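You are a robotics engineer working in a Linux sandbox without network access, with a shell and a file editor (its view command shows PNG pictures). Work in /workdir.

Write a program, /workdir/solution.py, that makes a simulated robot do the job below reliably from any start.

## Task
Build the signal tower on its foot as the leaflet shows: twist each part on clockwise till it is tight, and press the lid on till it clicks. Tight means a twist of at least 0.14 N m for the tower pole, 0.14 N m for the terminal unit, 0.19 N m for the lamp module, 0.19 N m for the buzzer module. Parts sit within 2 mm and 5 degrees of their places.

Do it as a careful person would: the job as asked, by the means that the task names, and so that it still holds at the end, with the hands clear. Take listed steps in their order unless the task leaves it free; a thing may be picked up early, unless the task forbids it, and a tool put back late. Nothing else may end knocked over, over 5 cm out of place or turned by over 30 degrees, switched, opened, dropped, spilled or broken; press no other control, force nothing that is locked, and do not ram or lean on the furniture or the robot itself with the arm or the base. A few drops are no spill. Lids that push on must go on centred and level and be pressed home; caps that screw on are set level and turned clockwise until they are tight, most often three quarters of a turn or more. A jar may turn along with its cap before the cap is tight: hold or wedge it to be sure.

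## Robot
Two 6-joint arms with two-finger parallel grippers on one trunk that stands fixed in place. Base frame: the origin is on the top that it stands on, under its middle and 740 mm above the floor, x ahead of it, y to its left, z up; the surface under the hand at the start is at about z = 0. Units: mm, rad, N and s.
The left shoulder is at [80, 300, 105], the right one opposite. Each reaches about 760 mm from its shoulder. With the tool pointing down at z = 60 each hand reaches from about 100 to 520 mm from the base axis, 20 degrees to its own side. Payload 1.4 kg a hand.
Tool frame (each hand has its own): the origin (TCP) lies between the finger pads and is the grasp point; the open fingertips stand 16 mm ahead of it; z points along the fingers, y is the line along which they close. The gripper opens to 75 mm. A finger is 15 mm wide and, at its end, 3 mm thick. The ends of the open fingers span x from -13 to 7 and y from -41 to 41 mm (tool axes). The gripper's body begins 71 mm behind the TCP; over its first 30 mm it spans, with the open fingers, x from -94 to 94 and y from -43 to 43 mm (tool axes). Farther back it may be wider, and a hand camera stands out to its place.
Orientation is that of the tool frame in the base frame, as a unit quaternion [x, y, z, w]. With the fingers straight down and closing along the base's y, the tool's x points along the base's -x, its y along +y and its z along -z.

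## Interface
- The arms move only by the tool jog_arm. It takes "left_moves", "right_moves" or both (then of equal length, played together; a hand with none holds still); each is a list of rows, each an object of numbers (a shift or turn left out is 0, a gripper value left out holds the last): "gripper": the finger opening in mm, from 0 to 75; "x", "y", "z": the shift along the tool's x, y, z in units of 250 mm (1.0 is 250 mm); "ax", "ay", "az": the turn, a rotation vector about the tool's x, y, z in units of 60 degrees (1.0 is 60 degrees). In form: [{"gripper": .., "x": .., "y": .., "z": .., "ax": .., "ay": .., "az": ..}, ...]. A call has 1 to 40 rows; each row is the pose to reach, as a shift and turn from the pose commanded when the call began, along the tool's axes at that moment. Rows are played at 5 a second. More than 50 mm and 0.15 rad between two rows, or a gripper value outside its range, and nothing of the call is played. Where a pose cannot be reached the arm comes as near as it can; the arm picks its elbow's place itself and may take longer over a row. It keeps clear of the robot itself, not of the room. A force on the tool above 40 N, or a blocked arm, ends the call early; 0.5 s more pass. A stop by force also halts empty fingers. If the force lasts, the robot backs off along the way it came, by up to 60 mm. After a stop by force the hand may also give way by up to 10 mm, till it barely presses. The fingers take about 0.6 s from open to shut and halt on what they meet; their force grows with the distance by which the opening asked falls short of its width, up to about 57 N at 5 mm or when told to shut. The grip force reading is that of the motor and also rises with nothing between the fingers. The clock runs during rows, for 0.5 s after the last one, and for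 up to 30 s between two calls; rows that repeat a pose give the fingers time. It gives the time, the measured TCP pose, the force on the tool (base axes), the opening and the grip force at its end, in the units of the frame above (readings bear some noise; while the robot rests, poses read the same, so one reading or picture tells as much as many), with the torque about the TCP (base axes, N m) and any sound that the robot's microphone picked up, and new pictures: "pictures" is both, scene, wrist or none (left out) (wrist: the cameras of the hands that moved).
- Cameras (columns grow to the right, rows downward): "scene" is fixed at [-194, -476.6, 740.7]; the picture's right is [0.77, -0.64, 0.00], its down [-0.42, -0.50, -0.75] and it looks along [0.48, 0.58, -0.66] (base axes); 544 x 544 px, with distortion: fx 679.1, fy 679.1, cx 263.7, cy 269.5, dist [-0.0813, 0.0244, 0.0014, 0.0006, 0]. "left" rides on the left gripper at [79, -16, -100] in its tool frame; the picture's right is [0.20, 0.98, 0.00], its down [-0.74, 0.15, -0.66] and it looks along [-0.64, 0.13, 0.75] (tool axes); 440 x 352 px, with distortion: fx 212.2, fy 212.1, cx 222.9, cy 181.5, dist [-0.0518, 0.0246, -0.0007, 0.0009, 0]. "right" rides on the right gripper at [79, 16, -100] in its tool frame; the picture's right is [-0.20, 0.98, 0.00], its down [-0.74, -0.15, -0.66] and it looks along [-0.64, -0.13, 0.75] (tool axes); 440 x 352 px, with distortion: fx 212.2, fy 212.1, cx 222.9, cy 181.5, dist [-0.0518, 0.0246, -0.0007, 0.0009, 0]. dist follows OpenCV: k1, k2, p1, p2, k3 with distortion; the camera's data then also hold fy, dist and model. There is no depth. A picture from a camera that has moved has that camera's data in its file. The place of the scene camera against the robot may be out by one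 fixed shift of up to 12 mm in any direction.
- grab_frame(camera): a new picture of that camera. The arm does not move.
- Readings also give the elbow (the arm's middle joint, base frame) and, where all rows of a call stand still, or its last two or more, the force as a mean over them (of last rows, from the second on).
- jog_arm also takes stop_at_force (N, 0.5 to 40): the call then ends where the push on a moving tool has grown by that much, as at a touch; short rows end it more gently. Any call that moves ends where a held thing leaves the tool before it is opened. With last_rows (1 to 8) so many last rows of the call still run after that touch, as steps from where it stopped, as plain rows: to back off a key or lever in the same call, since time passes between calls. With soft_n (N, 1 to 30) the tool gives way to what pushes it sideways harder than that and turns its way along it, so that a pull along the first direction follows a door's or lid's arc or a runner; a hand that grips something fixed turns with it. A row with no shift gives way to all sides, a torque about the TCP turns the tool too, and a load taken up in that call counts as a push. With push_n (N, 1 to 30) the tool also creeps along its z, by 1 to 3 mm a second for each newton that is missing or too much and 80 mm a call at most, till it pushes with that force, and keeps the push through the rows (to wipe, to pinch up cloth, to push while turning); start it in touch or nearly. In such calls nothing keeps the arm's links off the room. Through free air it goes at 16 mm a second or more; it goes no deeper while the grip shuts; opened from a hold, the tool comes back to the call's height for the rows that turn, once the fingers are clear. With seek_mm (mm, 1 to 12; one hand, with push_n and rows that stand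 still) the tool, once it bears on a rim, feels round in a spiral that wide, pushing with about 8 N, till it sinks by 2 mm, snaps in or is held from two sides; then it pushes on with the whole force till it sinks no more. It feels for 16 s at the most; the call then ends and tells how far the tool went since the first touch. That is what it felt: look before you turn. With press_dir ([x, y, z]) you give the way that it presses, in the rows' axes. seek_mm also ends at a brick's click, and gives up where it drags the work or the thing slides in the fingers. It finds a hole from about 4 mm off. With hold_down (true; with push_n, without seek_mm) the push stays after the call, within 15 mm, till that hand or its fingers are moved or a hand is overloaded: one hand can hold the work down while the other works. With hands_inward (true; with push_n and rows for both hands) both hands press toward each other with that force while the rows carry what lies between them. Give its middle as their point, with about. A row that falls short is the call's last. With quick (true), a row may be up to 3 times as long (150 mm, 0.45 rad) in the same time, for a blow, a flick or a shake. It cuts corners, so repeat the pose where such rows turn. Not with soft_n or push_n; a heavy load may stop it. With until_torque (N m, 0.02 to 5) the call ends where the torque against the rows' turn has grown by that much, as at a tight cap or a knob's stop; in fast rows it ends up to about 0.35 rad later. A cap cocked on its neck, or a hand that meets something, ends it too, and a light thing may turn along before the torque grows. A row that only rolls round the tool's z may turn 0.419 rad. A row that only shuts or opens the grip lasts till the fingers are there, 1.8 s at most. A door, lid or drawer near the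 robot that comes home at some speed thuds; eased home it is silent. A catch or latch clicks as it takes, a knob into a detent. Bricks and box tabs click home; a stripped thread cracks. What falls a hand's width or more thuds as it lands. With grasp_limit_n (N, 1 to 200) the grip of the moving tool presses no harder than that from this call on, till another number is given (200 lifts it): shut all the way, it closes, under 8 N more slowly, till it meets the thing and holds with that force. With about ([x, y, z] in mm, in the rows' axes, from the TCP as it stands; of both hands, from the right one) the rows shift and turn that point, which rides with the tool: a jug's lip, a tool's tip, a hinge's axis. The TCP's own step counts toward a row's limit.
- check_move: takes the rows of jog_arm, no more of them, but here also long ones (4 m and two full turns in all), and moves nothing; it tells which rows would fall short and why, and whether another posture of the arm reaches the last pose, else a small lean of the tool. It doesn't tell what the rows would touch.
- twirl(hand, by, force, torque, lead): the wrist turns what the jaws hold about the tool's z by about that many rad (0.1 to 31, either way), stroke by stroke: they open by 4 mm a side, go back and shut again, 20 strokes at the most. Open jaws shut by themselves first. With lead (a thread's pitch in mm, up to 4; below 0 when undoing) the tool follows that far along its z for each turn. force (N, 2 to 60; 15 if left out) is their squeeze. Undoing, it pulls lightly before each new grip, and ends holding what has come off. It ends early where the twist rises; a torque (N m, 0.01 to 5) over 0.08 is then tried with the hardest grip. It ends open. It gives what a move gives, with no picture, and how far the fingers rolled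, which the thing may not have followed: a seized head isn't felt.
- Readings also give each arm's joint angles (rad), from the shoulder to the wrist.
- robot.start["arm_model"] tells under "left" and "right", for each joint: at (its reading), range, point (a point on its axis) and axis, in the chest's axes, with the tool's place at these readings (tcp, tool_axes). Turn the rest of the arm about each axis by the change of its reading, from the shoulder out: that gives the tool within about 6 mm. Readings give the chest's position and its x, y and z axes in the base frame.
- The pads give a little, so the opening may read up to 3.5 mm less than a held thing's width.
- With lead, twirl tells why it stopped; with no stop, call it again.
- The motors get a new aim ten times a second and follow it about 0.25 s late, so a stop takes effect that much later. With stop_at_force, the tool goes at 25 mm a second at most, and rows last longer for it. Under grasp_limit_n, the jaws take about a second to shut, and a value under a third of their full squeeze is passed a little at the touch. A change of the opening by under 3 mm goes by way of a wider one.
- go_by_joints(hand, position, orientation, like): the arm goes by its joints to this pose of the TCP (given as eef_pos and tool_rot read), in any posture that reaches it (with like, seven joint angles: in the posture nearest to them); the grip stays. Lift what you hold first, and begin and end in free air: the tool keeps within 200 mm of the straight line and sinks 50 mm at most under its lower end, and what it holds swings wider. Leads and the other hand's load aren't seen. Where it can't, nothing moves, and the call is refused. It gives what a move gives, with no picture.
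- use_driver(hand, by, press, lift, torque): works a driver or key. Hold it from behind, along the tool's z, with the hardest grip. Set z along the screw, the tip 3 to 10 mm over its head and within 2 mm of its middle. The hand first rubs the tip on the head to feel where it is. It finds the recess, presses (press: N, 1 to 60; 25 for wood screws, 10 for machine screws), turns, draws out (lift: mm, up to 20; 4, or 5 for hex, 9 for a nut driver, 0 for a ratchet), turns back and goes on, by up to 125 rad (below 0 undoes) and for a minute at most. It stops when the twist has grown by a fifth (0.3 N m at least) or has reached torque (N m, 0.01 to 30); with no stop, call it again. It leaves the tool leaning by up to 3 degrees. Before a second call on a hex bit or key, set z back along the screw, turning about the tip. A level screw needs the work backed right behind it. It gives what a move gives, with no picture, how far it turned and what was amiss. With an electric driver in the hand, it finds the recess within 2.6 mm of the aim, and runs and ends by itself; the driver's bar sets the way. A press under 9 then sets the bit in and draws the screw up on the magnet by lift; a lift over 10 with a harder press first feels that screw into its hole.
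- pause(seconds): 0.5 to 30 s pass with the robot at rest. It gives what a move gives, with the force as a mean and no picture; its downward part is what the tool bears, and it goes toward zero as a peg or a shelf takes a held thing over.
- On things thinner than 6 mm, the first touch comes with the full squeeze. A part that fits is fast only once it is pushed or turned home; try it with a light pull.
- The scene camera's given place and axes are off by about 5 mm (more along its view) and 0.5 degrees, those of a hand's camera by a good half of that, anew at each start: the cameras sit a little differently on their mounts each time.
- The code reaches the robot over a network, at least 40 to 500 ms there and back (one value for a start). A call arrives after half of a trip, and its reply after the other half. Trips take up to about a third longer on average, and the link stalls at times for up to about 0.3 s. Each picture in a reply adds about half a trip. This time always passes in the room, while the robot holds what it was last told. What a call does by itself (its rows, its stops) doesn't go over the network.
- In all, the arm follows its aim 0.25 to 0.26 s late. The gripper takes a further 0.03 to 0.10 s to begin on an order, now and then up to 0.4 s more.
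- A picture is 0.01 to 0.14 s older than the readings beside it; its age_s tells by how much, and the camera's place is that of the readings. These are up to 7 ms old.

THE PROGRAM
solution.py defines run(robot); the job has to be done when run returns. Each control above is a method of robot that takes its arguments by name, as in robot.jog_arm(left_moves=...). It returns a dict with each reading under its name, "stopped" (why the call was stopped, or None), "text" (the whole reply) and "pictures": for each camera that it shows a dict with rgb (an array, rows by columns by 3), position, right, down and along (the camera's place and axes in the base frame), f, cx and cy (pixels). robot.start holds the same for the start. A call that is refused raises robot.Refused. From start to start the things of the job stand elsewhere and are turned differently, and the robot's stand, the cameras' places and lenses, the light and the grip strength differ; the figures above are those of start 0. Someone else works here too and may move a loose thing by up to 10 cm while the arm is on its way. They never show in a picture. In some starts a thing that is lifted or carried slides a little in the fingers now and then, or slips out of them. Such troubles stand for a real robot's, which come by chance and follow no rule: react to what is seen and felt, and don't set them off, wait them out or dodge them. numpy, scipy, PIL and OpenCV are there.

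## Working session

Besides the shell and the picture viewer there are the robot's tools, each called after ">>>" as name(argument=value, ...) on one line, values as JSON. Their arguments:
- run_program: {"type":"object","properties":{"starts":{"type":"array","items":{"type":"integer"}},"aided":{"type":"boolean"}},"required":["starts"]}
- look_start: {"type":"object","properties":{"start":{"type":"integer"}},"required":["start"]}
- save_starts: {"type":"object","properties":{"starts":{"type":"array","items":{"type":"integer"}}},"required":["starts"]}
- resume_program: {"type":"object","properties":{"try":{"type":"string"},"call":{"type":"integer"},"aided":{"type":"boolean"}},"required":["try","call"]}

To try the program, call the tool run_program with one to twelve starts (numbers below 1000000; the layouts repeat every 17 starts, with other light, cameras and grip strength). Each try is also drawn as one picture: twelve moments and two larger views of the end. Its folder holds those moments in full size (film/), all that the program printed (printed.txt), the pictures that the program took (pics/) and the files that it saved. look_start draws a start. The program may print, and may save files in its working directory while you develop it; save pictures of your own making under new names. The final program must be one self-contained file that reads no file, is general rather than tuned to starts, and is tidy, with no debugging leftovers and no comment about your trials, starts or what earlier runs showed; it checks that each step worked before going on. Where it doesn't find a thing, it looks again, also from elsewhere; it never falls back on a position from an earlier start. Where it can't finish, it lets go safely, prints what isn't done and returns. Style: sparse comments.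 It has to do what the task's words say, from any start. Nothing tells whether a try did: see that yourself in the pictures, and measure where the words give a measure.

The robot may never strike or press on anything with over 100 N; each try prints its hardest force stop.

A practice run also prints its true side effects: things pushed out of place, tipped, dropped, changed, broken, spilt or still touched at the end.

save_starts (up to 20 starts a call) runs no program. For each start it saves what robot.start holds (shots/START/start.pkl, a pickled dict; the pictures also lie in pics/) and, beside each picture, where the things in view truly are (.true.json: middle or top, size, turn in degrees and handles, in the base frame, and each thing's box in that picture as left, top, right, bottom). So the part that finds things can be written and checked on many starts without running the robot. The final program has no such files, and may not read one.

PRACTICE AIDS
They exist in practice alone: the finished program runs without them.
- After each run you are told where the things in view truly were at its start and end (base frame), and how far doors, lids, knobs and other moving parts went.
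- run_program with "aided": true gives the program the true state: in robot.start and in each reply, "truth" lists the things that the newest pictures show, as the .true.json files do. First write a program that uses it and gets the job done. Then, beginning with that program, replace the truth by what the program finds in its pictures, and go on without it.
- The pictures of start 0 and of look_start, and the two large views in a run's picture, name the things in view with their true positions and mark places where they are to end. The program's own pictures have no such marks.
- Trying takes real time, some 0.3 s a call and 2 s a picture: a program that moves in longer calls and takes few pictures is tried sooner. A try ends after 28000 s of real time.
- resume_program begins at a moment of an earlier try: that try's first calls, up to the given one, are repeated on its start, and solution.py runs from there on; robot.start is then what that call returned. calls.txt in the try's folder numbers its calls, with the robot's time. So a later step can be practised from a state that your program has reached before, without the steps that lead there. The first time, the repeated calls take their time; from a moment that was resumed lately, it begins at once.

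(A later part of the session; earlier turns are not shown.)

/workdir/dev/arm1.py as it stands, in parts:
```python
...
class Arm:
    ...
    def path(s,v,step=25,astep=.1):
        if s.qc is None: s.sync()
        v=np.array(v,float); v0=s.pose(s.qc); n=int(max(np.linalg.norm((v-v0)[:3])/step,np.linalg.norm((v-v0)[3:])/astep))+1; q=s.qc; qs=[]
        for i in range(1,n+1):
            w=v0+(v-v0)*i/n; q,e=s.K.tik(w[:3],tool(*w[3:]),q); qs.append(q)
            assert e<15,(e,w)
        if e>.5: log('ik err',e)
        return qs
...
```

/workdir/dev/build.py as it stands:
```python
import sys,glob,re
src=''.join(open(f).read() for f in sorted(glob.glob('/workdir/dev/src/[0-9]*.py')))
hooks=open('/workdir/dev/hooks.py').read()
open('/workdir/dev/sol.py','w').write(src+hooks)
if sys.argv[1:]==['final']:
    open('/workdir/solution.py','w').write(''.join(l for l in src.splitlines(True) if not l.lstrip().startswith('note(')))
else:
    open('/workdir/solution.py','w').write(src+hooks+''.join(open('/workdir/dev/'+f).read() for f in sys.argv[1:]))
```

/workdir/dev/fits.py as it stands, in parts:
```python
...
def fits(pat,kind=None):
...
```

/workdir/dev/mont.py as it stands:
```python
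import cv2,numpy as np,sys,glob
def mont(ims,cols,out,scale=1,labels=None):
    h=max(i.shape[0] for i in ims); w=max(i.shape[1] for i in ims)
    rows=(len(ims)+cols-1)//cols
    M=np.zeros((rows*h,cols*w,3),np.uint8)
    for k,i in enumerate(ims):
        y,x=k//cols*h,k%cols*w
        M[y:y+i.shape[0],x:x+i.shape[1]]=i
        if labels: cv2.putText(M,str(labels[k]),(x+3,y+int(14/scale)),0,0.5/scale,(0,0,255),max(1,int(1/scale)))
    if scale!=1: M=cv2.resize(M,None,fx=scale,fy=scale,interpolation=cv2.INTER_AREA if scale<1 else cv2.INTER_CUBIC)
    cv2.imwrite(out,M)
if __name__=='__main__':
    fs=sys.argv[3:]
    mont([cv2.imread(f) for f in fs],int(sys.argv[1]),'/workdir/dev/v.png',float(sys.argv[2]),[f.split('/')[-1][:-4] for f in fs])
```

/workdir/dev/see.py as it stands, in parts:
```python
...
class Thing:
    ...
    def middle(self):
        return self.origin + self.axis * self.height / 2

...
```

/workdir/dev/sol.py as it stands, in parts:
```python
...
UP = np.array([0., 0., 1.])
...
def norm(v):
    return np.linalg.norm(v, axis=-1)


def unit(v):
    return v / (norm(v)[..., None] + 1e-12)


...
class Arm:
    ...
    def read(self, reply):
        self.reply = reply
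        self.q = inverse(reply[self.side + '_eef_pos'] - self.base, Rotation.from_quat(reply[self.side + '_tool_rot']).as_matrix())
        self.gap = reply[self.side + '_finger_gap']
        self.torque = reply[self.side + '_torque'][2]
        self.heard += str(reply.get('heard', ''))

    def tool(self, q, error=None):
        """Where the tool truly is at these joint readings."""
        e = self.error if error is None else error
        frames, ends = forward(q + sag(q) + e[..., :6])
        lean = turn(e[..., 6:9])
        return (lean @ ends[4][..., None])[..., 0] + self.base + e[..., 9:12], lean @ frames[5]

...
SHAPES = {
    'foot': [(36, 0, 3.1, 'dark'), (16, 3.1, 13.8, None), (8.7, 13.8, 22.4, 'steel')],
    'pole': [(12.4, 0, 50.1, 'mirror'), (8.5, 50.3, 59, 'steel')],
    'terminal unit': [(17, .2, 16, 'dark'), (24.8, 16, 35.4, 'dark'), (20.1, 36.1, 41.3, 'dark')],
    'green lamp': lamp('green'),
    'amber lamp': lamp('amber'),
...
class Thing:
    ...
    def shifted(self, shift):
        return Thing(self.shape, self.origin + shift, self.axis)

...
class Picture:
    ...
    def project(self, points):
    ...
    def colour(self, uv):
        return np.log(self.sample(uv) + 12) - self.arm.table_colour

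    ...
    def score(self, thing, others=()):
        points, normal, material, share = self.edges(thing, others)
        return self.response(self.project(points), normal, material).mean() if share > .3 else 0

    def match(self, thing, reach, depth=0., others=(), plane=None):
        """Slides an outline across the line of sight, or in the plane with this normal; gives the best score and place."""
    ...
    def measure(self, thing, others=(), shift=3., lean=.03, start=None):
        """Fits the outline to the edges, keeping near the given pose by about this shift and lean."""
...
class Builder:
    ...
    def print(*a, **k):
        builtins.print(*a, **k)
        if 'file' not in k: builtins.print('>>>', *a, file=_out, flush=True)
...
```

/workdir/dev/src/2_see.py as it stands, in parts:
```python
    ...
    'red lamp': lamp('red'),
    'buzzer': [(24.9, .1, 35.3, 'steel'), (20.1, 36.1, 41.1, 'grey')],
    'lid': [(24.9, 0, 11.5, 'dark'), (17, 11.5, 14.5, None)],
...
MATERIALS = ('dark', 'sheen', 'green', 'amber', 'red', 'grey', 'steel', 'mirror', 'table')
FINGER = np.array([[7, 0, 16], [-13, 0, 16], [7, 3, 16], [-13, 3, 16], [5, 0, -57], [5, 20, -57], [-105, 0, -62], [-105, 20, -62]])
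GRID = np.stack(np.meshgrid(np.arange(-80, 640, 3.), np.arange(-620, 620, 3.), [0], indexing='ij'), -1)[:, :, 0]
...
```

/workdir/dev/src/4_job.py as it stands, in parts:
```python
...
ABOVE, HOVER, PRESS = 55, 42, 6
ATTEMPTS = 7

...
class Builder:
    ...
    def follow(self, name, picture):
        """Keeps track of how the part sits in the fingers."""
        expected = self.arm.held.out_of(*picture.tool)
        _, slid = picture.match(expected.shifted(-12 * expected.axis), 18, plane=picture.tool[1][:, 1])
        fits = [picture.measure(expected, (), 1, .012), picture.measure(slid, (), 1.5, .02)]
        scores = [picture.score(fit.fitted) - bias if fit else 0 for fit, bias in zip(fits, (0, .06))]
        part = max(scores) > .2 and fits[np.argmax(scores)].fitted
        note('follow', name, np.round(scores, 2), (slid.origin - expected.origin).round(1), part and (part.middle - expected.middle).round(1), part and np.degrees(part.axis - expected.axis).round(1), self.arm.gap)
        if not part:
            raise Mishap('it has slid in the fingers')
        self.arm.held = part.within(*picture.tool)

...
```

```bash
cd /workdir && for r in 028_start3 028_start5; do echo == $r; grep -E "follow|on tower|stroke True|step" runs/$r/notes.txt | awk '/follow/{n++; if(n%4)next} {print}' | cut -c1-130 | head -60; done
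```

```text
== 028_start3
[57] follow pole [0.43 0.36] [ -1.8   0.6 -12. ] [ 0.2 -0.1  0. ] [-0.2  0.1 -0. ] 23.5
[92]   step T 0.26 F [1.1, 1.1, 3.3] 18.84 23.5 | true [300.0, 20.0, 44.0] yaw -71.0 tilt 0
[93]   step T 0.28 F [0.5, 1.9, 3.6] 18.87 23.5 | true [300.0, 20.0, 44.0] yaw -72.0 tilt 0
[94]   step T 0.28 F [1.2, 2.7, 4.9] 18.9 23.5 | true [300.0, 20.0, 44.0] yaw -74.0 tilt 0
[95]   step T 0.27 F [1.7, 4.0, 4.4] 18.93 23.5 | true [300.0, 20.0, 44.0] yaw -76.0 tilt 0
[96]   step T 0.29 F [1.1, 2.9, 3.6] 18.96 23.5 | true [300.0, 20.0, 44.0] yaw -77.0 tilt 0
[97]   step T 0.33 F [-0.1, -0.1, 3.5] 18.99 23.5 | true [300.0, 20.0, 44.0] yaw -79.0 tilt 0
[98]   step T 0.46 F [1.4, 2.2, 4.5] 19.02 23.5 | true [300.0, 20.0, 44.0] yaw -79.0 tilt 0
[101] on tower pole 0.6 [-0.1  0.  -0.6] | true [300.0, 20.0, 44.0] yaw -79.0 tilt 0
[112] follow terminal unit [0.7  0.64] [ 0.3 -0.9 -1.8] [-0.5  0.3 -0.4] [ 0.3 -0.7 -0. ] 48.7
[117] follow terminal unit [0.75 0.68] [ 0.7  0.7 -0.9] [0.  0.  0.1] [ 0.  0. -0.] 48.7
[133] follow terminal unit [0.75 0.69] [0.2 0.  0.1] [-0.1 -0.2  0.1] [0.  0.2 0. ] 48.7
[177] on tower terminal unit 0.77 [1.  0.7 0.2] | true [300.0, 20.0, 85.0] yaw -139.0 tilt 0
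[190] follow green lamp [0.69 0.64] [-0.5  1.6 -0.6] [ 0.  -0.   0.1] [ 0.  -0.2  0. ] 48.7
[200] follow green lamp [0.7  0.64] [ 0.2 -0.8  0.3] [ 0.  -0.   0.1] [-0.1 -0.   0. ] 48.7
[203] stroke True T 0.19 F [0.5, 0.1, -0.3] 1.6 49.0 | true [300.0, 20.0, 122.0] yaw 73.0 tilt 0
[205]   step T 0.77 F [0.2, -6.1, -2.2] 1.64 49.0 | true [300.0, 20.0, 122.0] yaw 73.0 tilt 0
[208] on tower green lamp 0.74 [1.6 0.3 0.9] | true [300.0, 20.0, 122.0] yaw 74.0 tilt 0
[225] follow amber lamp [0.72 0.65] [-1.  -0.2  0.3] [-0.2 -0.1  0.1] [-0.1 -0.  -0. ] 48.4
[236] stroke True T 0.25 F [-0.8, -0.8, -0.5] 1.7 48.7 | true [300.0, 20.0, 158.0] yaw 52.0 tilt 0
[238]   step T 0.88 F [-1.5, -1.8, 3.3] 1.74 48.7 | true [300.0, 20.0, 158.0] yaw 52.0 tilt 0
[241] on tower amber lamp 0.68 [ 0.2 -1.3  0.3] | true [300.0, 20.0, 158.0] yaw 52.0 tilt 0
[253] follow red lamp [0.61 0.55] [-0.   0.   0.1] [-0.3  0.8  0.4] [-0.1  0.1 -0. ] 48.4
[258] follow red lamp [0.76 0.7 ] [0.3 0.1 0. ] [-0.1 -0.   0.1] [-0.1 -0.   0. ] 48.4
[270] stroke True T 0.34 F [-0.5, -1.4, 0.6] 1.6 48.7 | true [301.0, 20.0, 194.0] yaw -35.0 tilt 0
[272]   step T 0.96 F [-5.5, -0.5, -2.9] 1.64 48.7 | true [300.0, 20.0, 194.0] yaw -35.0 tilt 0
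[275] on tower red lamp 0.72 [ 0.1 -1.8  0.2] | true [300.0, 20.0, 194.0] yaw -34.0 tilt 0
[288] follow buzzer [0.32 0.29] [-15.8  -0.7  -2.9] [-0.4  0.  -0. ] [ 0.2  0.  -0. ] 48.7
[300] follow buzzer [0.32 0.29] [-4.8 -0.3 -5. ] [ 0.  0. -0.] [ 0.  -0.1  0. ] 48.7
[316] follow buzzer [0.37 0.33] [-2.8 -0.1  0.7] [-0.1 -0.2  0.1] [-0.5  0.1 -0. ] 48.7
[321] stroke True T 0.17 F [1.9, -1.2, 1.9] 1.6 49.0 | true [301.0, 20.0, 230.0] yaw -142.0 tilt 0
[323]   step T 0.58 F [-4.1, 2.6, -2.2] 1.64 49.0 | true [300.0, 20.0, 230.0] yaw -142.0 tilt 0
[326] on tower buzzer 0.41 [0.3 2.3 0.6] | true [300.0, 20.0, 230.0] yaw -142.0 tilt 0
[338] follow lid [0.77 0.72] [-1.1  1.3  0.8] [0.2 0.  0.3] [-0.2  0.2 -0. ] 48.4
[344] follow lid [0.73 0.65] [-2.2  2.7  0.8] [ 0.1 -0.  -0.1] [ 0.  -0.1  0. ] 48.4
[349] on tower lid 0.64 [ 1.2 -0.7 -0.3] | true [300.0, 20.0, 254.0] yaw -122.0 tilt 0
== 028_start5
[53] follow pole [0.46 0.39] [ 0.   0.1 -1.3] [ 0.  -0.1  0. ] [0.1 0.  0. ] 23.8
[95] on tower pole 0.48 [-0.2 -0.4 -1.1] | true [300.0, 170.0, 44.0] yaw 45.0 tilt 0
[106] follow terminal unit [0.72 0.66] [-0.1  0.  -0.1] [-0.5  0.4  0.2] [ 0.5 -0.5 -0. ] 48.4
[111] follow terminal unit [0.71 0.68] [ 0.1  1.  -1.7] [-0.1  0.1  0. ] [ 0.1 -0.  -0. ] 48.4
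[129] stroke True T -0.08 F [1.8, -1.0, 3.0] 0.1 48.8 | true [300.0, 170.0, 90.0] yaw 38.0 tilt 0
[131]   step T 0.04 F [2.5, -0.8, 8.6] 0.14 48.8 | true [300.0, 170.0, 90.0] yaw 35.0 tilt 0
[132]   step T 0.04 F [2.2, 0.8, 6.3] 0.17 48.8 | true [300.0, 170.0, 90.0] yaw 34.0 tilt 0
[133]   step T 0.04 F [0.7, -0.8, 6.6] 0.2 48.8 | true [300.0, 170.0, 90.0] yaw 32.0 tilt 0
[134]   step T 0.07 F [-0.3, 1.3, 8.3] 0.23 48.8 | true [300.0, 170.0, 90.0] yaw 31.0 tilt 0
[135]   step T 0.04 F [-3.1, 2.8, 5.3] 0.26 48.8 | true [300.0, 170.0, 90.0] yaw 29.0 tilt 0
[136]   step T 0.04 F [0.0, 2.0, 8.6] 0.29 48.8 | true [300.0, 170.0, 90.0] yaw 27.0 tilt 0
[137]   step T 0.1 F [-3.1, 0.9, 4.3] 0.32 48.8 | true [300.0, 170.0, 90.0] yaw 25.0 tilt 0
[171] on tower terminal unit 0.72 [0.5 0.3 0. ] | true [300.0, 170.0, 85.0] yaw 43.0 tilt 0
[186] follow green lamp [0.74 0.68] [ 0.1  0.  -0.2] [ 0.1  0.3 -0.1] [ 0.3  0.3 -0. ] 48.4
[197] follow green lamp [0.72 0.68] [ 0.9  0.5 -0.2] [ 0.  -0.   0.1] [-0.2 -0.3 -0. ] 48.4
[202] stroke True T 0.24 F [0.7, 0.4, 0.5] 1.6 48.6 | true [300.0, 170.0, 122.0] yaw 163.0 tilt 0
[204]   step T 0.81 F [-4.1, -0.7, 3.6] 1.64 48.6 | true [300.0, 170.0, 122.0] yaw 163.0 tilt 0
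[207] on tower green lamp 0.64 [ 0.5 -0.9  1. ] | true [300.0, 170.0, 122.0] yaw 163.0 tilt 0
[220] follow amber lamp [0.68 0.62] [-0.2 -0.   0.1] [ 0.1  0.  -0.1] [ 0. -0.  0.] 48.6
[230] follow amber lamp [0.68 0.63] [-0.3 -0.   0.1] [ 0. -0. -0.] [0.1 0.  0. ] 48.6
[239] stroke True T 0.04 F [0.5, -1.1, 1.5] 1.45 49.3 | true [300.0, 171.0, 158.0] yaw 158.0 tilt 0
[241]   step T 0.24 F [-0.5, -1.1, 4.7] 1.49 49.3 | true [300.0, 170.0, 158.0] yaw 157.0 tilt 0
[242]   step T 0.24 F [-0.3, -1.2, 4.5] 1.52 49.3 | true [300.0, 170.0, 158.0] yaw 156.0 tilt 0
[243]   step T 0.28 F [-1.1, -0.1, 3.0] 1.55 49.3 | true [300.0, 170.0, 158.0] yaw 154.0 tilt 0
[244]   step T 0.39 F [0.8, -1.7, 6.0] 1.58 49.3 | true [300.0, 170.0, 158.0] yaw 152.0 tilt 0
[245]   step T 0.69 F [0.9, -2.4, 6.1] 1.61 49.3 | true [300.0, 170.0, 158.0] yaw 152.0 tilt 0
[248] on tower amber lamp 0.68 [-0.  -0.   0.4] | true [300.0, 170.0, 158.0] yaw 153.0 tilt 0
[263] follow red lamp [0.74 0.68] [ 0.  -0.  -0.3] [ 0.  -0.1 -0. ] [ 0.2  0.  -0. ] 48.6
[274] on tower red lamp 0.68 [ 0.2 -0.8  0.5] | true [300.0, 170.0, 194.0] yaw 22.0 tilt 0
[288] follow buzzer [0.25 0.27] [-1.  -0.2  5.8] [-1.2  0.4  6.2] [ 0.4  0.2 -0. ] 48.4
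[294] follow buzzer [0.34 0.29] [-4.3 -1.5 -5.9] [0.1 0.  0. ] [ 0.1 -0.1 -0. ] 48.4
[309] stroke True T 0.29 F [0.3, -1.2, 0.9] 1.6 48.8 | true [301.0, 170.0, 230.0] yaw -149.0 tilt 0
[311]   step T 1.02 F [-4.1, -3.7, -1.8] 1.64 48.8 | true [301.0, 170.0, 230.0] yaw -149.0 tilt 0
[314] on tower buzzer 0.46 [-1.  -1.6 -0.5] | true [300.0, 170.0, 230.0] yaw -149.0 tilt 0
[329] follow lid [0.82 0.76] [ 0.1 -0.   0.3] [ 0.2 -0.2  0.3] [-0.4 -0.1 -0. ] 48.4
[335] follow lid [0.73 0.67] [-0.7  0.5  0.3] [ 0. -0.  0.] [-0.   0.1 -0. ] 48.4
[346] on tower lid 0.59 [-0.7  0.2  0.1] | true [300.0, 170.0, 254.0] yaw -54.0 tilt 0
```

```bash
cd /workdir && cat > dev/t1.py <<'E'
import sys; sys.path.insert(0,'/workdir/dev')
from fits import *
np.set_printoptions(precision=2,suppress=True)
ims=[]
for f in fits('02[78]*','look'):
    if f['name']!='buzzer' or 'buzzer' not in f['known']: continue
    p=f['p']; t=f['known']['buzzer']
    if norm(t.middle-p.eye)>220: continue
    front=unit((p.eye-t.origin)*[1,1,0])
    pts=np.array([t.origin+24.9*front+z*UP for z in (3,10,33)]+[t.origin+20*front+38.5*UP,t.origin+41*UP])
    c=p.colour(p.project(pts))
    print(f['run'][-6:],f['n'],' | '.join(f'L{x.mean():.2f} br{x[2]-x[0]:.2f} rg{x[0]-x[1]:.2f}' for x in c))
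    u=p.project(t.middle[None])[0].astype(int)
    im=cv2.copyMakeBorder(p.lens['rgb'],60,60,60,60,0)[u[1]:u[1]+120,u[0]:u[0]+120][::-1,::-1,::-1]
    ims.append(cv2.resize(im,None,fx=2.2,fy=2.2,interpolation=cv2.INTER_CUBIC))
mont(ims[:15],5,'/workdir/dev/v.png',1,list(range(len(ims))))
E
rm -f dev/v.png; python3 dev/t1.py
```

```text
start0 312 L-0.54 br0.21 rg-0.06 | L-0.51 br0.20 rg-0.06 | L-0.34 br0.20 rg-0.06 | L-0.42 br0.24 rg-0.07 | L-0.35 br0.26 rg-0.06
start0 314 L-0.74 br0.24 rg-0.06 | L-0.64 br0.22 rg-0.07 | L-0.51 br0.19 rg-0.05 | L-0.65 br0.24 rg-0.07 | L-0.38 br0.29 rg-0.09
start2 332 L-0.61 br0.19 rg-0.04 | L-0.56 br0.18 rg-0.03 | L-0.40 br0.18 rg-0.04 | L-0.61 br0.18 rg-0.04 | L-0.46 br0.15 rg-0.03
start2 334 L-0.76 br0.18 rg-0.04 | L-0.76 br0.16 rg-0.02 | L-0.66 br0.16 rg-0.02 | L-0.93 br0.19 rg-0.03 | L-0.87 br0.15 rg-0.01
start2 339 L-1.18 br0.10 rg-0.01 | L-1.13 br0.13 rg0.01 | L-0.49 br0.19 rg-0.03 | L-0.02 br0.18 rg-0.04 | L-0.41 br0.18 rg-0.05
start2 343 L-0.48 br0.19 rg-0.05 | L-0.41 br0.18 rg-0.03 | L-0.29 br0.17 rg-0.03 | L-0.39 br0.21 rg-0.04 | L-0.40 br0.18 rg-0.03
start2 345 L-0.55 br0.20 rg-0.03 | L-0.49 br0.18 rg-0.02 | L-0.56 br0.13 rg-0.01 | L-0.93 br0.19 rg-0.03 | L-0.25 br0.05 rg0.02
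start2 375 L-0.77 br0.17 rg-0.04 | L-0.60 br0.17 rg-0.05 | L-0.44 br0.14 rg-0.03 | L-0.30 br0.18 rg-0.05 | L-0.99 br0.22 rg-0.09
start2 377 L-1.19 br0.22 rg-0.04 | L-0.65 br0.16 rg-0.03 | L-0.59 br0.15 rg-0.02 | L-0.60 br0.13 rg-0.01 | L-0.55 br0.15 rg-0.04
start2 382 L-0.37 br0.17 rg-0.04 | L-0.33 br0.18 rg-0.03 | L-0.26 br0.16 rg-0.02 | L-0.55 br0.20 rg-0.04 | L-1.16 br0.23 rg-0.06
start2 384 L-0.41 br0.19 rg-0.04 | L-0.92 br0.16 rg-0.03 | L-0.45 br0.17 rg-0.03 | L-0.54 br0.12 rg-0.02 | L-0.50 br0.16 rg-0.03
start3 278 L-0.89 br0.12 rg-0.02 | L-0.88 br0.09 rg-0.00 | L-0.78 br0.08 rg0.01 | L-1.12 br0.18 rg-0.04 | L-0.43 br0.18 rg-0.04
start3 280 L-1.24 br0.20 rg-0.05 | L-0.97 br0.16 rg-0.03 | L-0.76 br0.12 rg-0.01 | L-1.03 br0.20 rg-0.03 | L-0.60 br0.15 rg-0.03
start5 277 L-0.48 br0.18 rg-0.03 | L-0.35 br0.17 rg-0.03 | L-0.25 br0.15 rg-0.03 | L-0.47 br0.20 rg-0.05 | L-0.28 br0.16 rg-0.03
start5 279 L-0.55 br0.19 rg-0.03 | L-0.50 br0.16 rg-0.03 | L-0.51 br0.14 rg-0.02 | L-0.81 br0.17 rg-0.02 | L-0.72 br0.16 rg-0.03
```

View /workdir/dev/v.png

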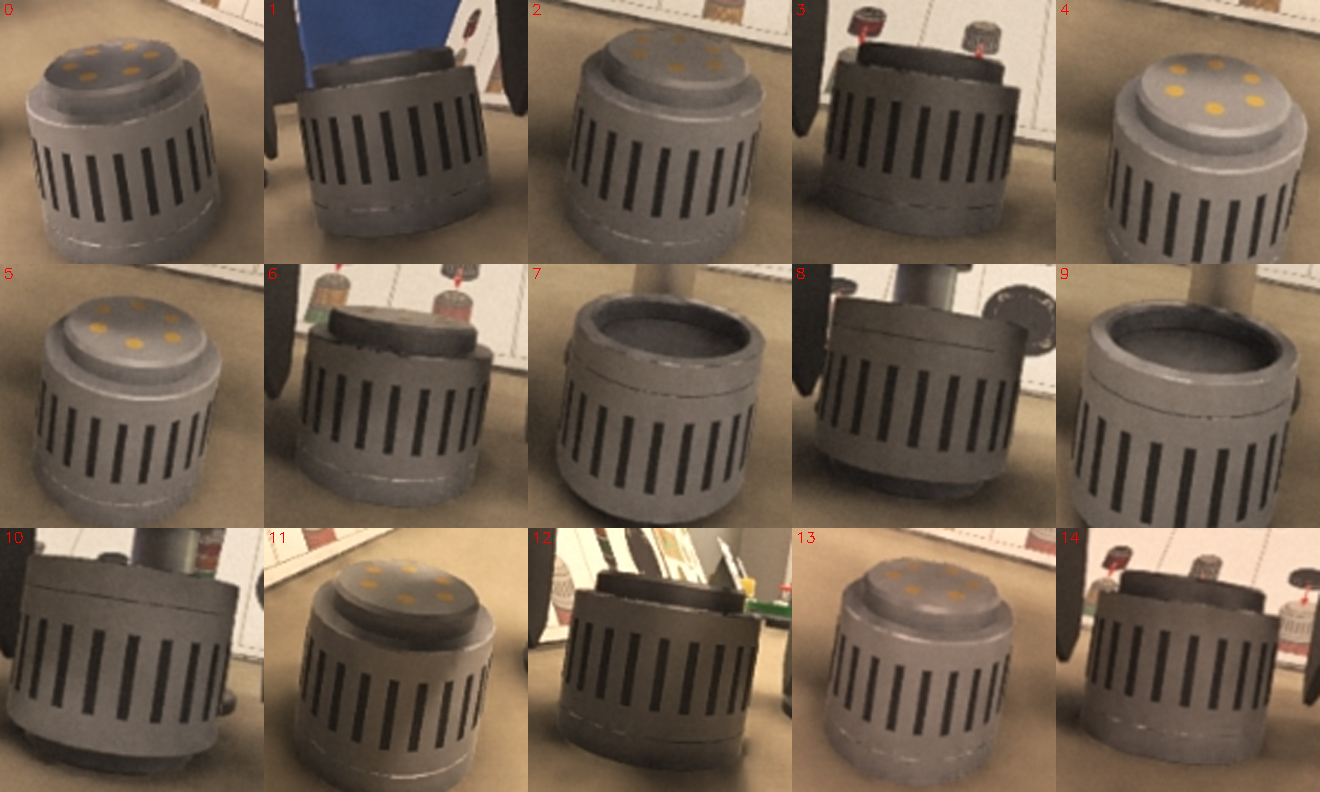

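```bash
cd /workdir && cat dev/o1.py dev/all.sh; cat > dev/t2.py <<'E'
import sys; sys.path.insert(0,'/workdir/dev')
from fits import *
np.set_printoptions(precision=2,suppress=True)
def variants(name):
    S=SHAPES[name]
    return [S]+[[(r,a,b,m) for r,a,b,_ in S] for m in sys.argv[2:]]
name=sys.argv[1]; last=None
for f in fits('02[78]*','follow'):
    if f['name']!=name or 'tilt 17' in f['truth'] or (f['run'],f['n'])==last: continue
    last=(f['run'],f['n']); p=f['p']; out=[]
    for S in variants(name):
        e=Thing(S,f['before'].origin,f['before'].axis)
        _,slid=p.match(e.shifted(-12*e.axis),18,plane=p.tool[1][:,1])
        F=[p.measure(e,(),1,.012),p.measure(slid,(),1.5,.02)]
        out.append(f"{p.score(F[0].fitted):.2f} {p.score(F[1].fitted):.2f} {(F[1].fitted.middle-e.middle).round()}".ljust(27))
    if f['n']%2==0 or name!='buzzer' or f['run'][-1]=='2': print(f['run'][-1],f['n'],*out)
E
python3 dev/t2.py buzzer sheen mirror | head -32; python3 dev/t2.py pole sheen mirror | awk 'NR%2'
```

```text
import sys,glob,time,pickle; sys.path.insert(0,'/workdir/dev')
import sol; from sol import *; from rec import load
class Fake:
    class Refused(Exception): pass
def offline(d,n=16):
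    L=load(d); f=Fake(); f.start=L[0][2]; b=Builder(f); pics=[]
    for i,(c,k,r) in enumerate(L):
        for a in b.arms:
            if i and a.side in r.get('pictures',{}) and len(pics)<n: a.read(r); pics.append(Picture(a,r['pictures'][a.side]))
    b.table.learn(pics); b.known=b.table.known
    for a in b.arms: a.q=a.posture(*REST)
    return b,pics
def mapimg(b):
    im=cv2.applyColorMap(np.clip(ndimage.grey_opening(b.table.heights,3)*1.2,0,255).astype(np.uint8),cv2.COLORMAP_BONE); im=cv2.resize(im,None,fx=2,fy=2,interpolation=0)
    for n,t in b.known.items(): c=((t.origin-GRID[0,0])/3).astype(int); cv2.circle(im,(int(c[1]),int(c[0])),int(t.radius/3),(0,0,255))
    return im[::-1,::-1].copy()
if __name__=='__main__':
    for d in sorted(glob.glob('/workdir/runs/'+sys.argv[1])):
        t0=time.time(); print(d); b,pics=offline(d,14); print(time.time()-t0)
        cv2.imwrite('/tmp/map%s.png'%d[-2:],mapimg(b))
        for name in PARTS:
            if name not in b.known: print('MISSING',name); continue
            try: pick,place,spot=b.plan(name,0)
            except Mishap as m: print(name,m)
            b.known.pop(name); tower,z=b.known['foot'],PARTS[name].seat
            b.known['foot']=Thing(tower.shape[:-1]+[(r,low+z,high+z,look) for r,low,high,look in SHAPES[name]],tower.origin)
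        print(time.time()-t0)
export OMP_NUM_THREADS=1 OPENBLAS_NUM_THREADS=1; cd /workdir/dev
(python3 $1 '021*start[12][0-4789]' > /tmp/a.txt 2>&1 &  python3 $1 '021*start2[56]' > /tmp/b.txt 2>&1; python3 $1 '022*' >> /tmp/b.txt 2>&1; wait); cat /tmp/a.txt /tmp/b.txt
0 324 0.29 0.27 [1. 8. 6.]        0.66 0.69 [0. 3. 0.]        0.47 0.41 [-0.  6.  6.]    
0 330 0.47 0.45 [ 0.  1. -0.]     0.69 0.68 [-0.  1. -0.]     0.58 0.54 [ 0.  1. -0.]    
0 338 0.46 0.43 [ 0.  1. -0.]     0.69 0.70 [-0.  1. -0.]     0.54 0.51 [-0.  1. -0.]    
0 346 0.48 0.32 [-1. 12. -5.]     0.67 0.68 [ 0.  1. -0.]     0.58 0.58 [-0.  0.  0.]    
0 354 0.50 0.46 [ 0.  2. -0.]     0.68 0.68 [-0.  1. -0.]     0.61 0.61 [0. 0. 0.]       
0 356 0.45 0.35 [-2. 17. -5.]     0.69 0.65 [ 1. -5. -1.]     0.53 0.41 [-0.  3. -6.]    
2 350 0.22 0.37 [14.  1.  6.]     0.67 0.69 [-2. -0.  1.]     0.33 0.42 [15.  0.  7.]    
2 353 0.31 0.36 [  5.   1. -16.]  0.42 0.69 [-16.  -2.  -6.]  0.48 0.48 [-17.  -3.  -5.] 
2 356 0.33 0.34 [-0. -0. -0.]     0.44 0.65 [-15.  -3.   9.]  0.42 0.44 [-0. -0. -0.]    
2 359 0.38 0.39 [-2. -0.  0.]     0.45 0.63 [-10.  -2.   9.]  0.45 0.47 [-1. -0.  0.]    
2 361 0.33 0.34 [-0. -0. -0.]     0.47 0.60 [-3. -2.  9.]     0.44 0.45 [-1. -0.  0.]    
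2 388 0.21 0.37 [-2.  1.  2.]     0.30 0.67 [-19.  -3.   7.]  0.28 0.49 [ 1. -0.  3.]    
3 288 0.32 0.35 [-16.  -0.  -2.]  0.46 0.70 [17.  1. -4.]     0.42 0.48 [-3. -0. -5.]    
3 292 0.33 0.31 [-6. -1. -6.]     0.48 0.71 [-1. -1. -5.]     0.43 0.47 [-3. -0. -5.]    
3 300 0.32 0.35 [-3. -0. -5.]     0.46 0.76 [-2. -1. -5.]     0.42 0.50 [-2. -0. -5.]    
3 302 0.30 0.35 [-3. -1. -5.]     0.45 0.74 [-2. -1. -5.]     0.38 0.50 [-3. -1. -5.]    
3 306 0.31 0.39 [-4. -0. -5.]     0.43 0.69 [17.  1. -3.]     0.43 0.59 [-3. -1. -5.]    
3 316 0.37 0.39 [-1. -0.  0.]     0.72 0.70 [ 1. -0. -0.]     0.57 0.55 [ 0. -0.  0.]    
3 318 0.41 0.41 [-0.  0. -0.]     0.76 0.75 [ 1.  0. -0.]     0.55 0.55 [-1.  0. -0.]    
5 288 0.25 0.33 [-1.  0.  6.]     0.64 0.57 [17.  5.  3.]     0.43 0.49 [18.  4.  3.]    
5 294 0.34 0.36 [-5. -1. -6.]     0.46 0.64 [-2. -2. -6.]     0.46 0.43 [21.  6.  2.]    
0 47 0.53 0.52 [ 0. -1. -2.]     0.62 0.63 [ 0. -1. -1.]     0.54 0.54 [ 2. -2. -5.]    
0 52 0.57 0.59 [ 0. -1.  1.]     0.55 0.59 [-1. -5.  5.]     0.61 0.65 [ 0. -1.  1.]    
0 62 0.55 0.56 [ 0. -1.  2.]     0.58 0.65 [-1. -6.  4.]     0.60 0.63 [ 0. -1.  2.]    
2 52 0.48 0.45 [ 1. -1. -2.]     0.60 0.60 [-0.  0. -1.]     0.53 0.49 [ 1. -0. -2.]    
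2 57 0.49 0.49 [-0. -0.  0.]     0.59 0.59 [-2. -5.  4.]     0.48 0.48 [-0. -0.  0.]    
2 67 0.51 0.51 [-0. -0.  0.]     0.67 0.68 [-0. -0.  0.]     0.51 0.53 [-0. -1.  1.]    
3 54 0.44 0.44 [-0.  0. -0.]     0.56 0.56 [0. 0. 0.]        0.45 0.45 [-0.  0. -0.]    
3 62 0.41 0.35 [ -4.   2. -16.]  0.62 0.63 [ 0.  0. -0.]     0.42 0.41 [ -4.   2. -16.] 
4 47 0.46 0.46 [ 0.  0. -0.]     0.69 0.71 [ 0.  0. -0.]     0.42 0.39 [ 3.  0. -0.]    
4 52 0.41 0.41 [-0.  0.  0.]     0.57 0.57 [-0. -1.  0.]     0.38 0.37 [-0.  0.  0.]    
4 62 0.53 0.53 [-0.  0. -0.]     0.63 0.66 [-2. -4.  0.]     0.51 0.53 [-1. -1. -1.]    
5 51 0.46 0.46 [-0.  0. -0.]     0.55 0.53 [-0. -6.  6.]     0.46 0.46 [-0.  0.  0.]    
5 57 0.48 0.48 [ 0. -0.  0.]     0.57 0.58 [-0. -6.  5.]     0.48 0.44 [ 1. 17.  5.]    
```

```bash
cd /workdir && python3 - <<'E'
p='dev/src/2_see.py'
s=open(p).read()
s=s.replace("'buzzer': [(24.9, .1, 35.3, 'steel'), (20.1, 36.1, 41.1, 'grey')]","'buzzer': [(24.9, .1, 35.3, 'sheen'), (20.1, 36.1, 41.1, 'sheen')]")
open(p,'w').write(s)
p='dev/src/4_job.py'
s=open(p).read()
s=s.replace('''        scores = [picture.score(fit.fitted) - bias if fit else 0 for fit, bias in zip(fits, (0, .06))]
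''','''        slide = slid.origin - expected.origin
        doubt = .06 + .01 * max(norm(slide[:2]) + .5 * slide[2], 0)
        scores = [picture.score(fit.fitted) - bias if fit else 0 for fit, bias in zip(fits, (0, doubt))]
''')
s=s.replace("ATTEMPTS = 7","ATTEMPTS = 5")
open(p,'w').write(s)
E
python3 dev/build.py; bash dev/all.sh o1.py | grep -E "search (buz|term|lid|pole)|MISS|no hand" | sed 's/\[0\] search //' | cut -c1-95 | awk '{printf "%s\n",$0}' | grep -E "^(buz|MISS)|no hand"
```

```text
buzzer [(0.38, [172.0, 171.0]), (0.36, [373.0, 60.0]), (0.12, [472.0, -471.0])]
buzzer [(0.31, [298.0, 18.0]), (0.14, [492.0, 57.0]), (0.08, [651.0, 167.0])]
buzzer [(0.24, [315.0, 300.0]), (0.12, [471.0, -480.0]), (0.11, [637.0, -24.0])]
buzzer [(0.29, [372.0, 87.0]), (0.13, [467.0, -559.0]), (0.11, [491.0, 170.0])]
buzzer [(0.36, [193.0, 207.0]), (0.28, [315.0, 286.0]), (0.1, [462.0, -66.0])]
buzzer [(0.42, [216.0, 60.0]), (0.33, [294.0, 305.0]), (0.11, [479.0, -426.0])]
buzzer [(0.33, [176.0, -36.0]), (0.32, [187.0, 86.0]), (0.11, [455.0, 181.0])]
buzzer [(0.37, [249.0, 28.0]), (0.36, [126.0, 149.0]), (0.15, [469.0, -474.0])]
buzzer [(0.37, [269.0, 154.0]), (0.36, [47.0, 99.0]), (0.15, [459.0, 213.0])]
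MISSING pole
buzzer [(0.36, [192.0, -183.0]), (0.31, [94.0, 2.0]), (0.16, [500.0, -10.0])]
buzzer [(0.39, [22.0, 109.0]), (0.14, [463.0, 201.0]), (0.09, [537.0, -579.0])]
buzzer [(0.32, [234.0, 319.0]), (0.14, [479.0, -484.0]), (0.13, [522.0, -120.0])]
buzzer [(0.42, [270.0, -2.0]), (0.31, [393.0, 124.0]), (0.15, [469.0, -480.0])]
buzzer [(0.33, [260.0, 178.0]), (0.14, [490.0, -177.0]), (0.14, [456.0, -550.0])]
buzzer [(0.21, [360.0, 179.0]), (0.14, [468.0, -530.0]), (0.13, [521.0, 251.0])]
buzzer [(0.42, [155.0, -11.0]), (0.14, [525.0, 230.0]), (0.12, [471.0, -562.0])]
buzzer [(0.38, [384.0, 16.0]), (0.15, [631.0, -33.0]), (0.14, [470.0, -470.0])]
```

```bash
cd /workdir && python3 - <<'E'
p='dev/src/2_see.py'
s=open(p).read()
s=s.replace("'buzzer': [(24.9, .1, 35.3, 'sheen'), (20.1, 36.1, 41.1, 'sheen')]","'buzzer': [(24.9, .1, 35.3, 'steel'), (20.1, 36.1, 41.1, 'grey')]")
s=s.replace('''                continue
            angle = np.linspace(0, 2 * np.pi, int(2 * np.pi * r / step), endpoint=False)''','''                continue
            if material in ('steel', 'grey') and norm(eye - self.middle) < HAND_SHADOW:
                material = 'sheen'
            angle = np.linspace(0, 2 * np.pi, int(2 * np.pi * r / step), endpoint=False)''')
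s=s.replace("FINGER = np.array([[7, 0, 16]","HAND_SHADOW = 200\nFINGER = np.array([[7, 0, 16]")
open(p,'w').write(s)
E
python3 dev/build.py; bash dev/all.sh o1.py > /tmp/all.txt; grep -E "search (buz|term|lid|pole|foot)|MISS|no hand" /tmp/all.txt | python3 -c "
import sys,re
row=''
for l in sys.stdin:
    m=re.findall(r'\((\d\.\d+),',l)
    row+=(l.split()[2][:4]+' '+'/'.join(m[:2])).ljust(16) if m else l.strip()
    if 'search pole' in l: print(row); row=''
"; python3 - <<'E'
import cv2,glob,sys
sys.path.insert(0,'/workdir/dev')
from mont import mont
import os
if os.path.exists('/workdir/dev/v.png'): os.remove('/workdir/dev/v.png')
F=sorted(glob.glob('/tmp/map??.png'))
mont([cv2.imread(f) for f in F],4,'/workdir/dev/v.png',1,[f[-6:-4] for f in F])
E
```

```text
foot 0.58/0.21  lid 0.66/0.31   buzz 0.38/0.28  term 0.44/0.22  pole 0.4/0.18   
foot 0.59/0.27  lid 0.63/0.39   buzz 0.34/0.16  term 0.31/0.11  pole 0.29/0.2   
foot 0.61/0.26  lid 0.61/0.38   buzz 0.25/0.16  term 0.49/0.18  pole 0.32/0.22  
foot 0.58/0.18  lid 0.54/0.31   buzz 0.32/0.16  term 0.48/0.1   pole 0.39/0.09  
foot 0.56/0.21  lid 0.62/0.32   buzz 0.29/0.27  term 0.44/0.17  pole 0.25/0.24  
foot 0.6/0.27   lid 0.68/0.35   buzz 0.37/0.28  term 0.5/0.2    pole 0.42/0.26  
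foot 0.58/0.18  lid 0.63/0.26   buzz 0.35/0.18  term 0.46/0.16  pole 0.35/0.25  
foot 0.6/0.17   lid 0.62/0.31   buzz 0.42/0.34  term 0.36/0.2   pole 0.39/0.18  
foot 0.62/0.21  lid 0.64/0.33   buzz 0.43/0.31  term 0.25/0.17  pole 0.13/0.13  
MISSING polefoot 0.6/0.22   lid 0.63/0.3    buzz 0.4/0.24   term 0.15/0.15  pole 0.33/0.21  
foot 0.62/0.3   lid 0.64/0.38   buzz 0.34/0.15  term 0.52/0.12  pole 0.38/0.12  
foot 0.55/0.33  lid 0.68/0.37   buzz 0.34/0.19  term 0.45/0.12  pole 0.43/0.23  
foot 0.64/0.24  lid 0.69/0.39   buzz 0.32/0.25  term 0.56/0.22  pole 0.4/0.19   
foot 0.63/0.29  lid 0.65/0.36   buzz 0.37/0.15  term 0.38/0.21  pole 0.3/0.26   
foot 0.64/0.34  lid 0.68/0.38   buzz 0.23/0.17  term 0.36/0.21  pole 0.35/0.18  
foot 0.66/0.32  lid 0.68/0.47   buzz 0.42/0.18  term 0.58/0.22  pole 0.4/0.19   
foot 0.67/0.31  lid 0.66/0.4    buzz 0.43/0.19  term 0.44/0.22  pole 0.35/0.2   
```

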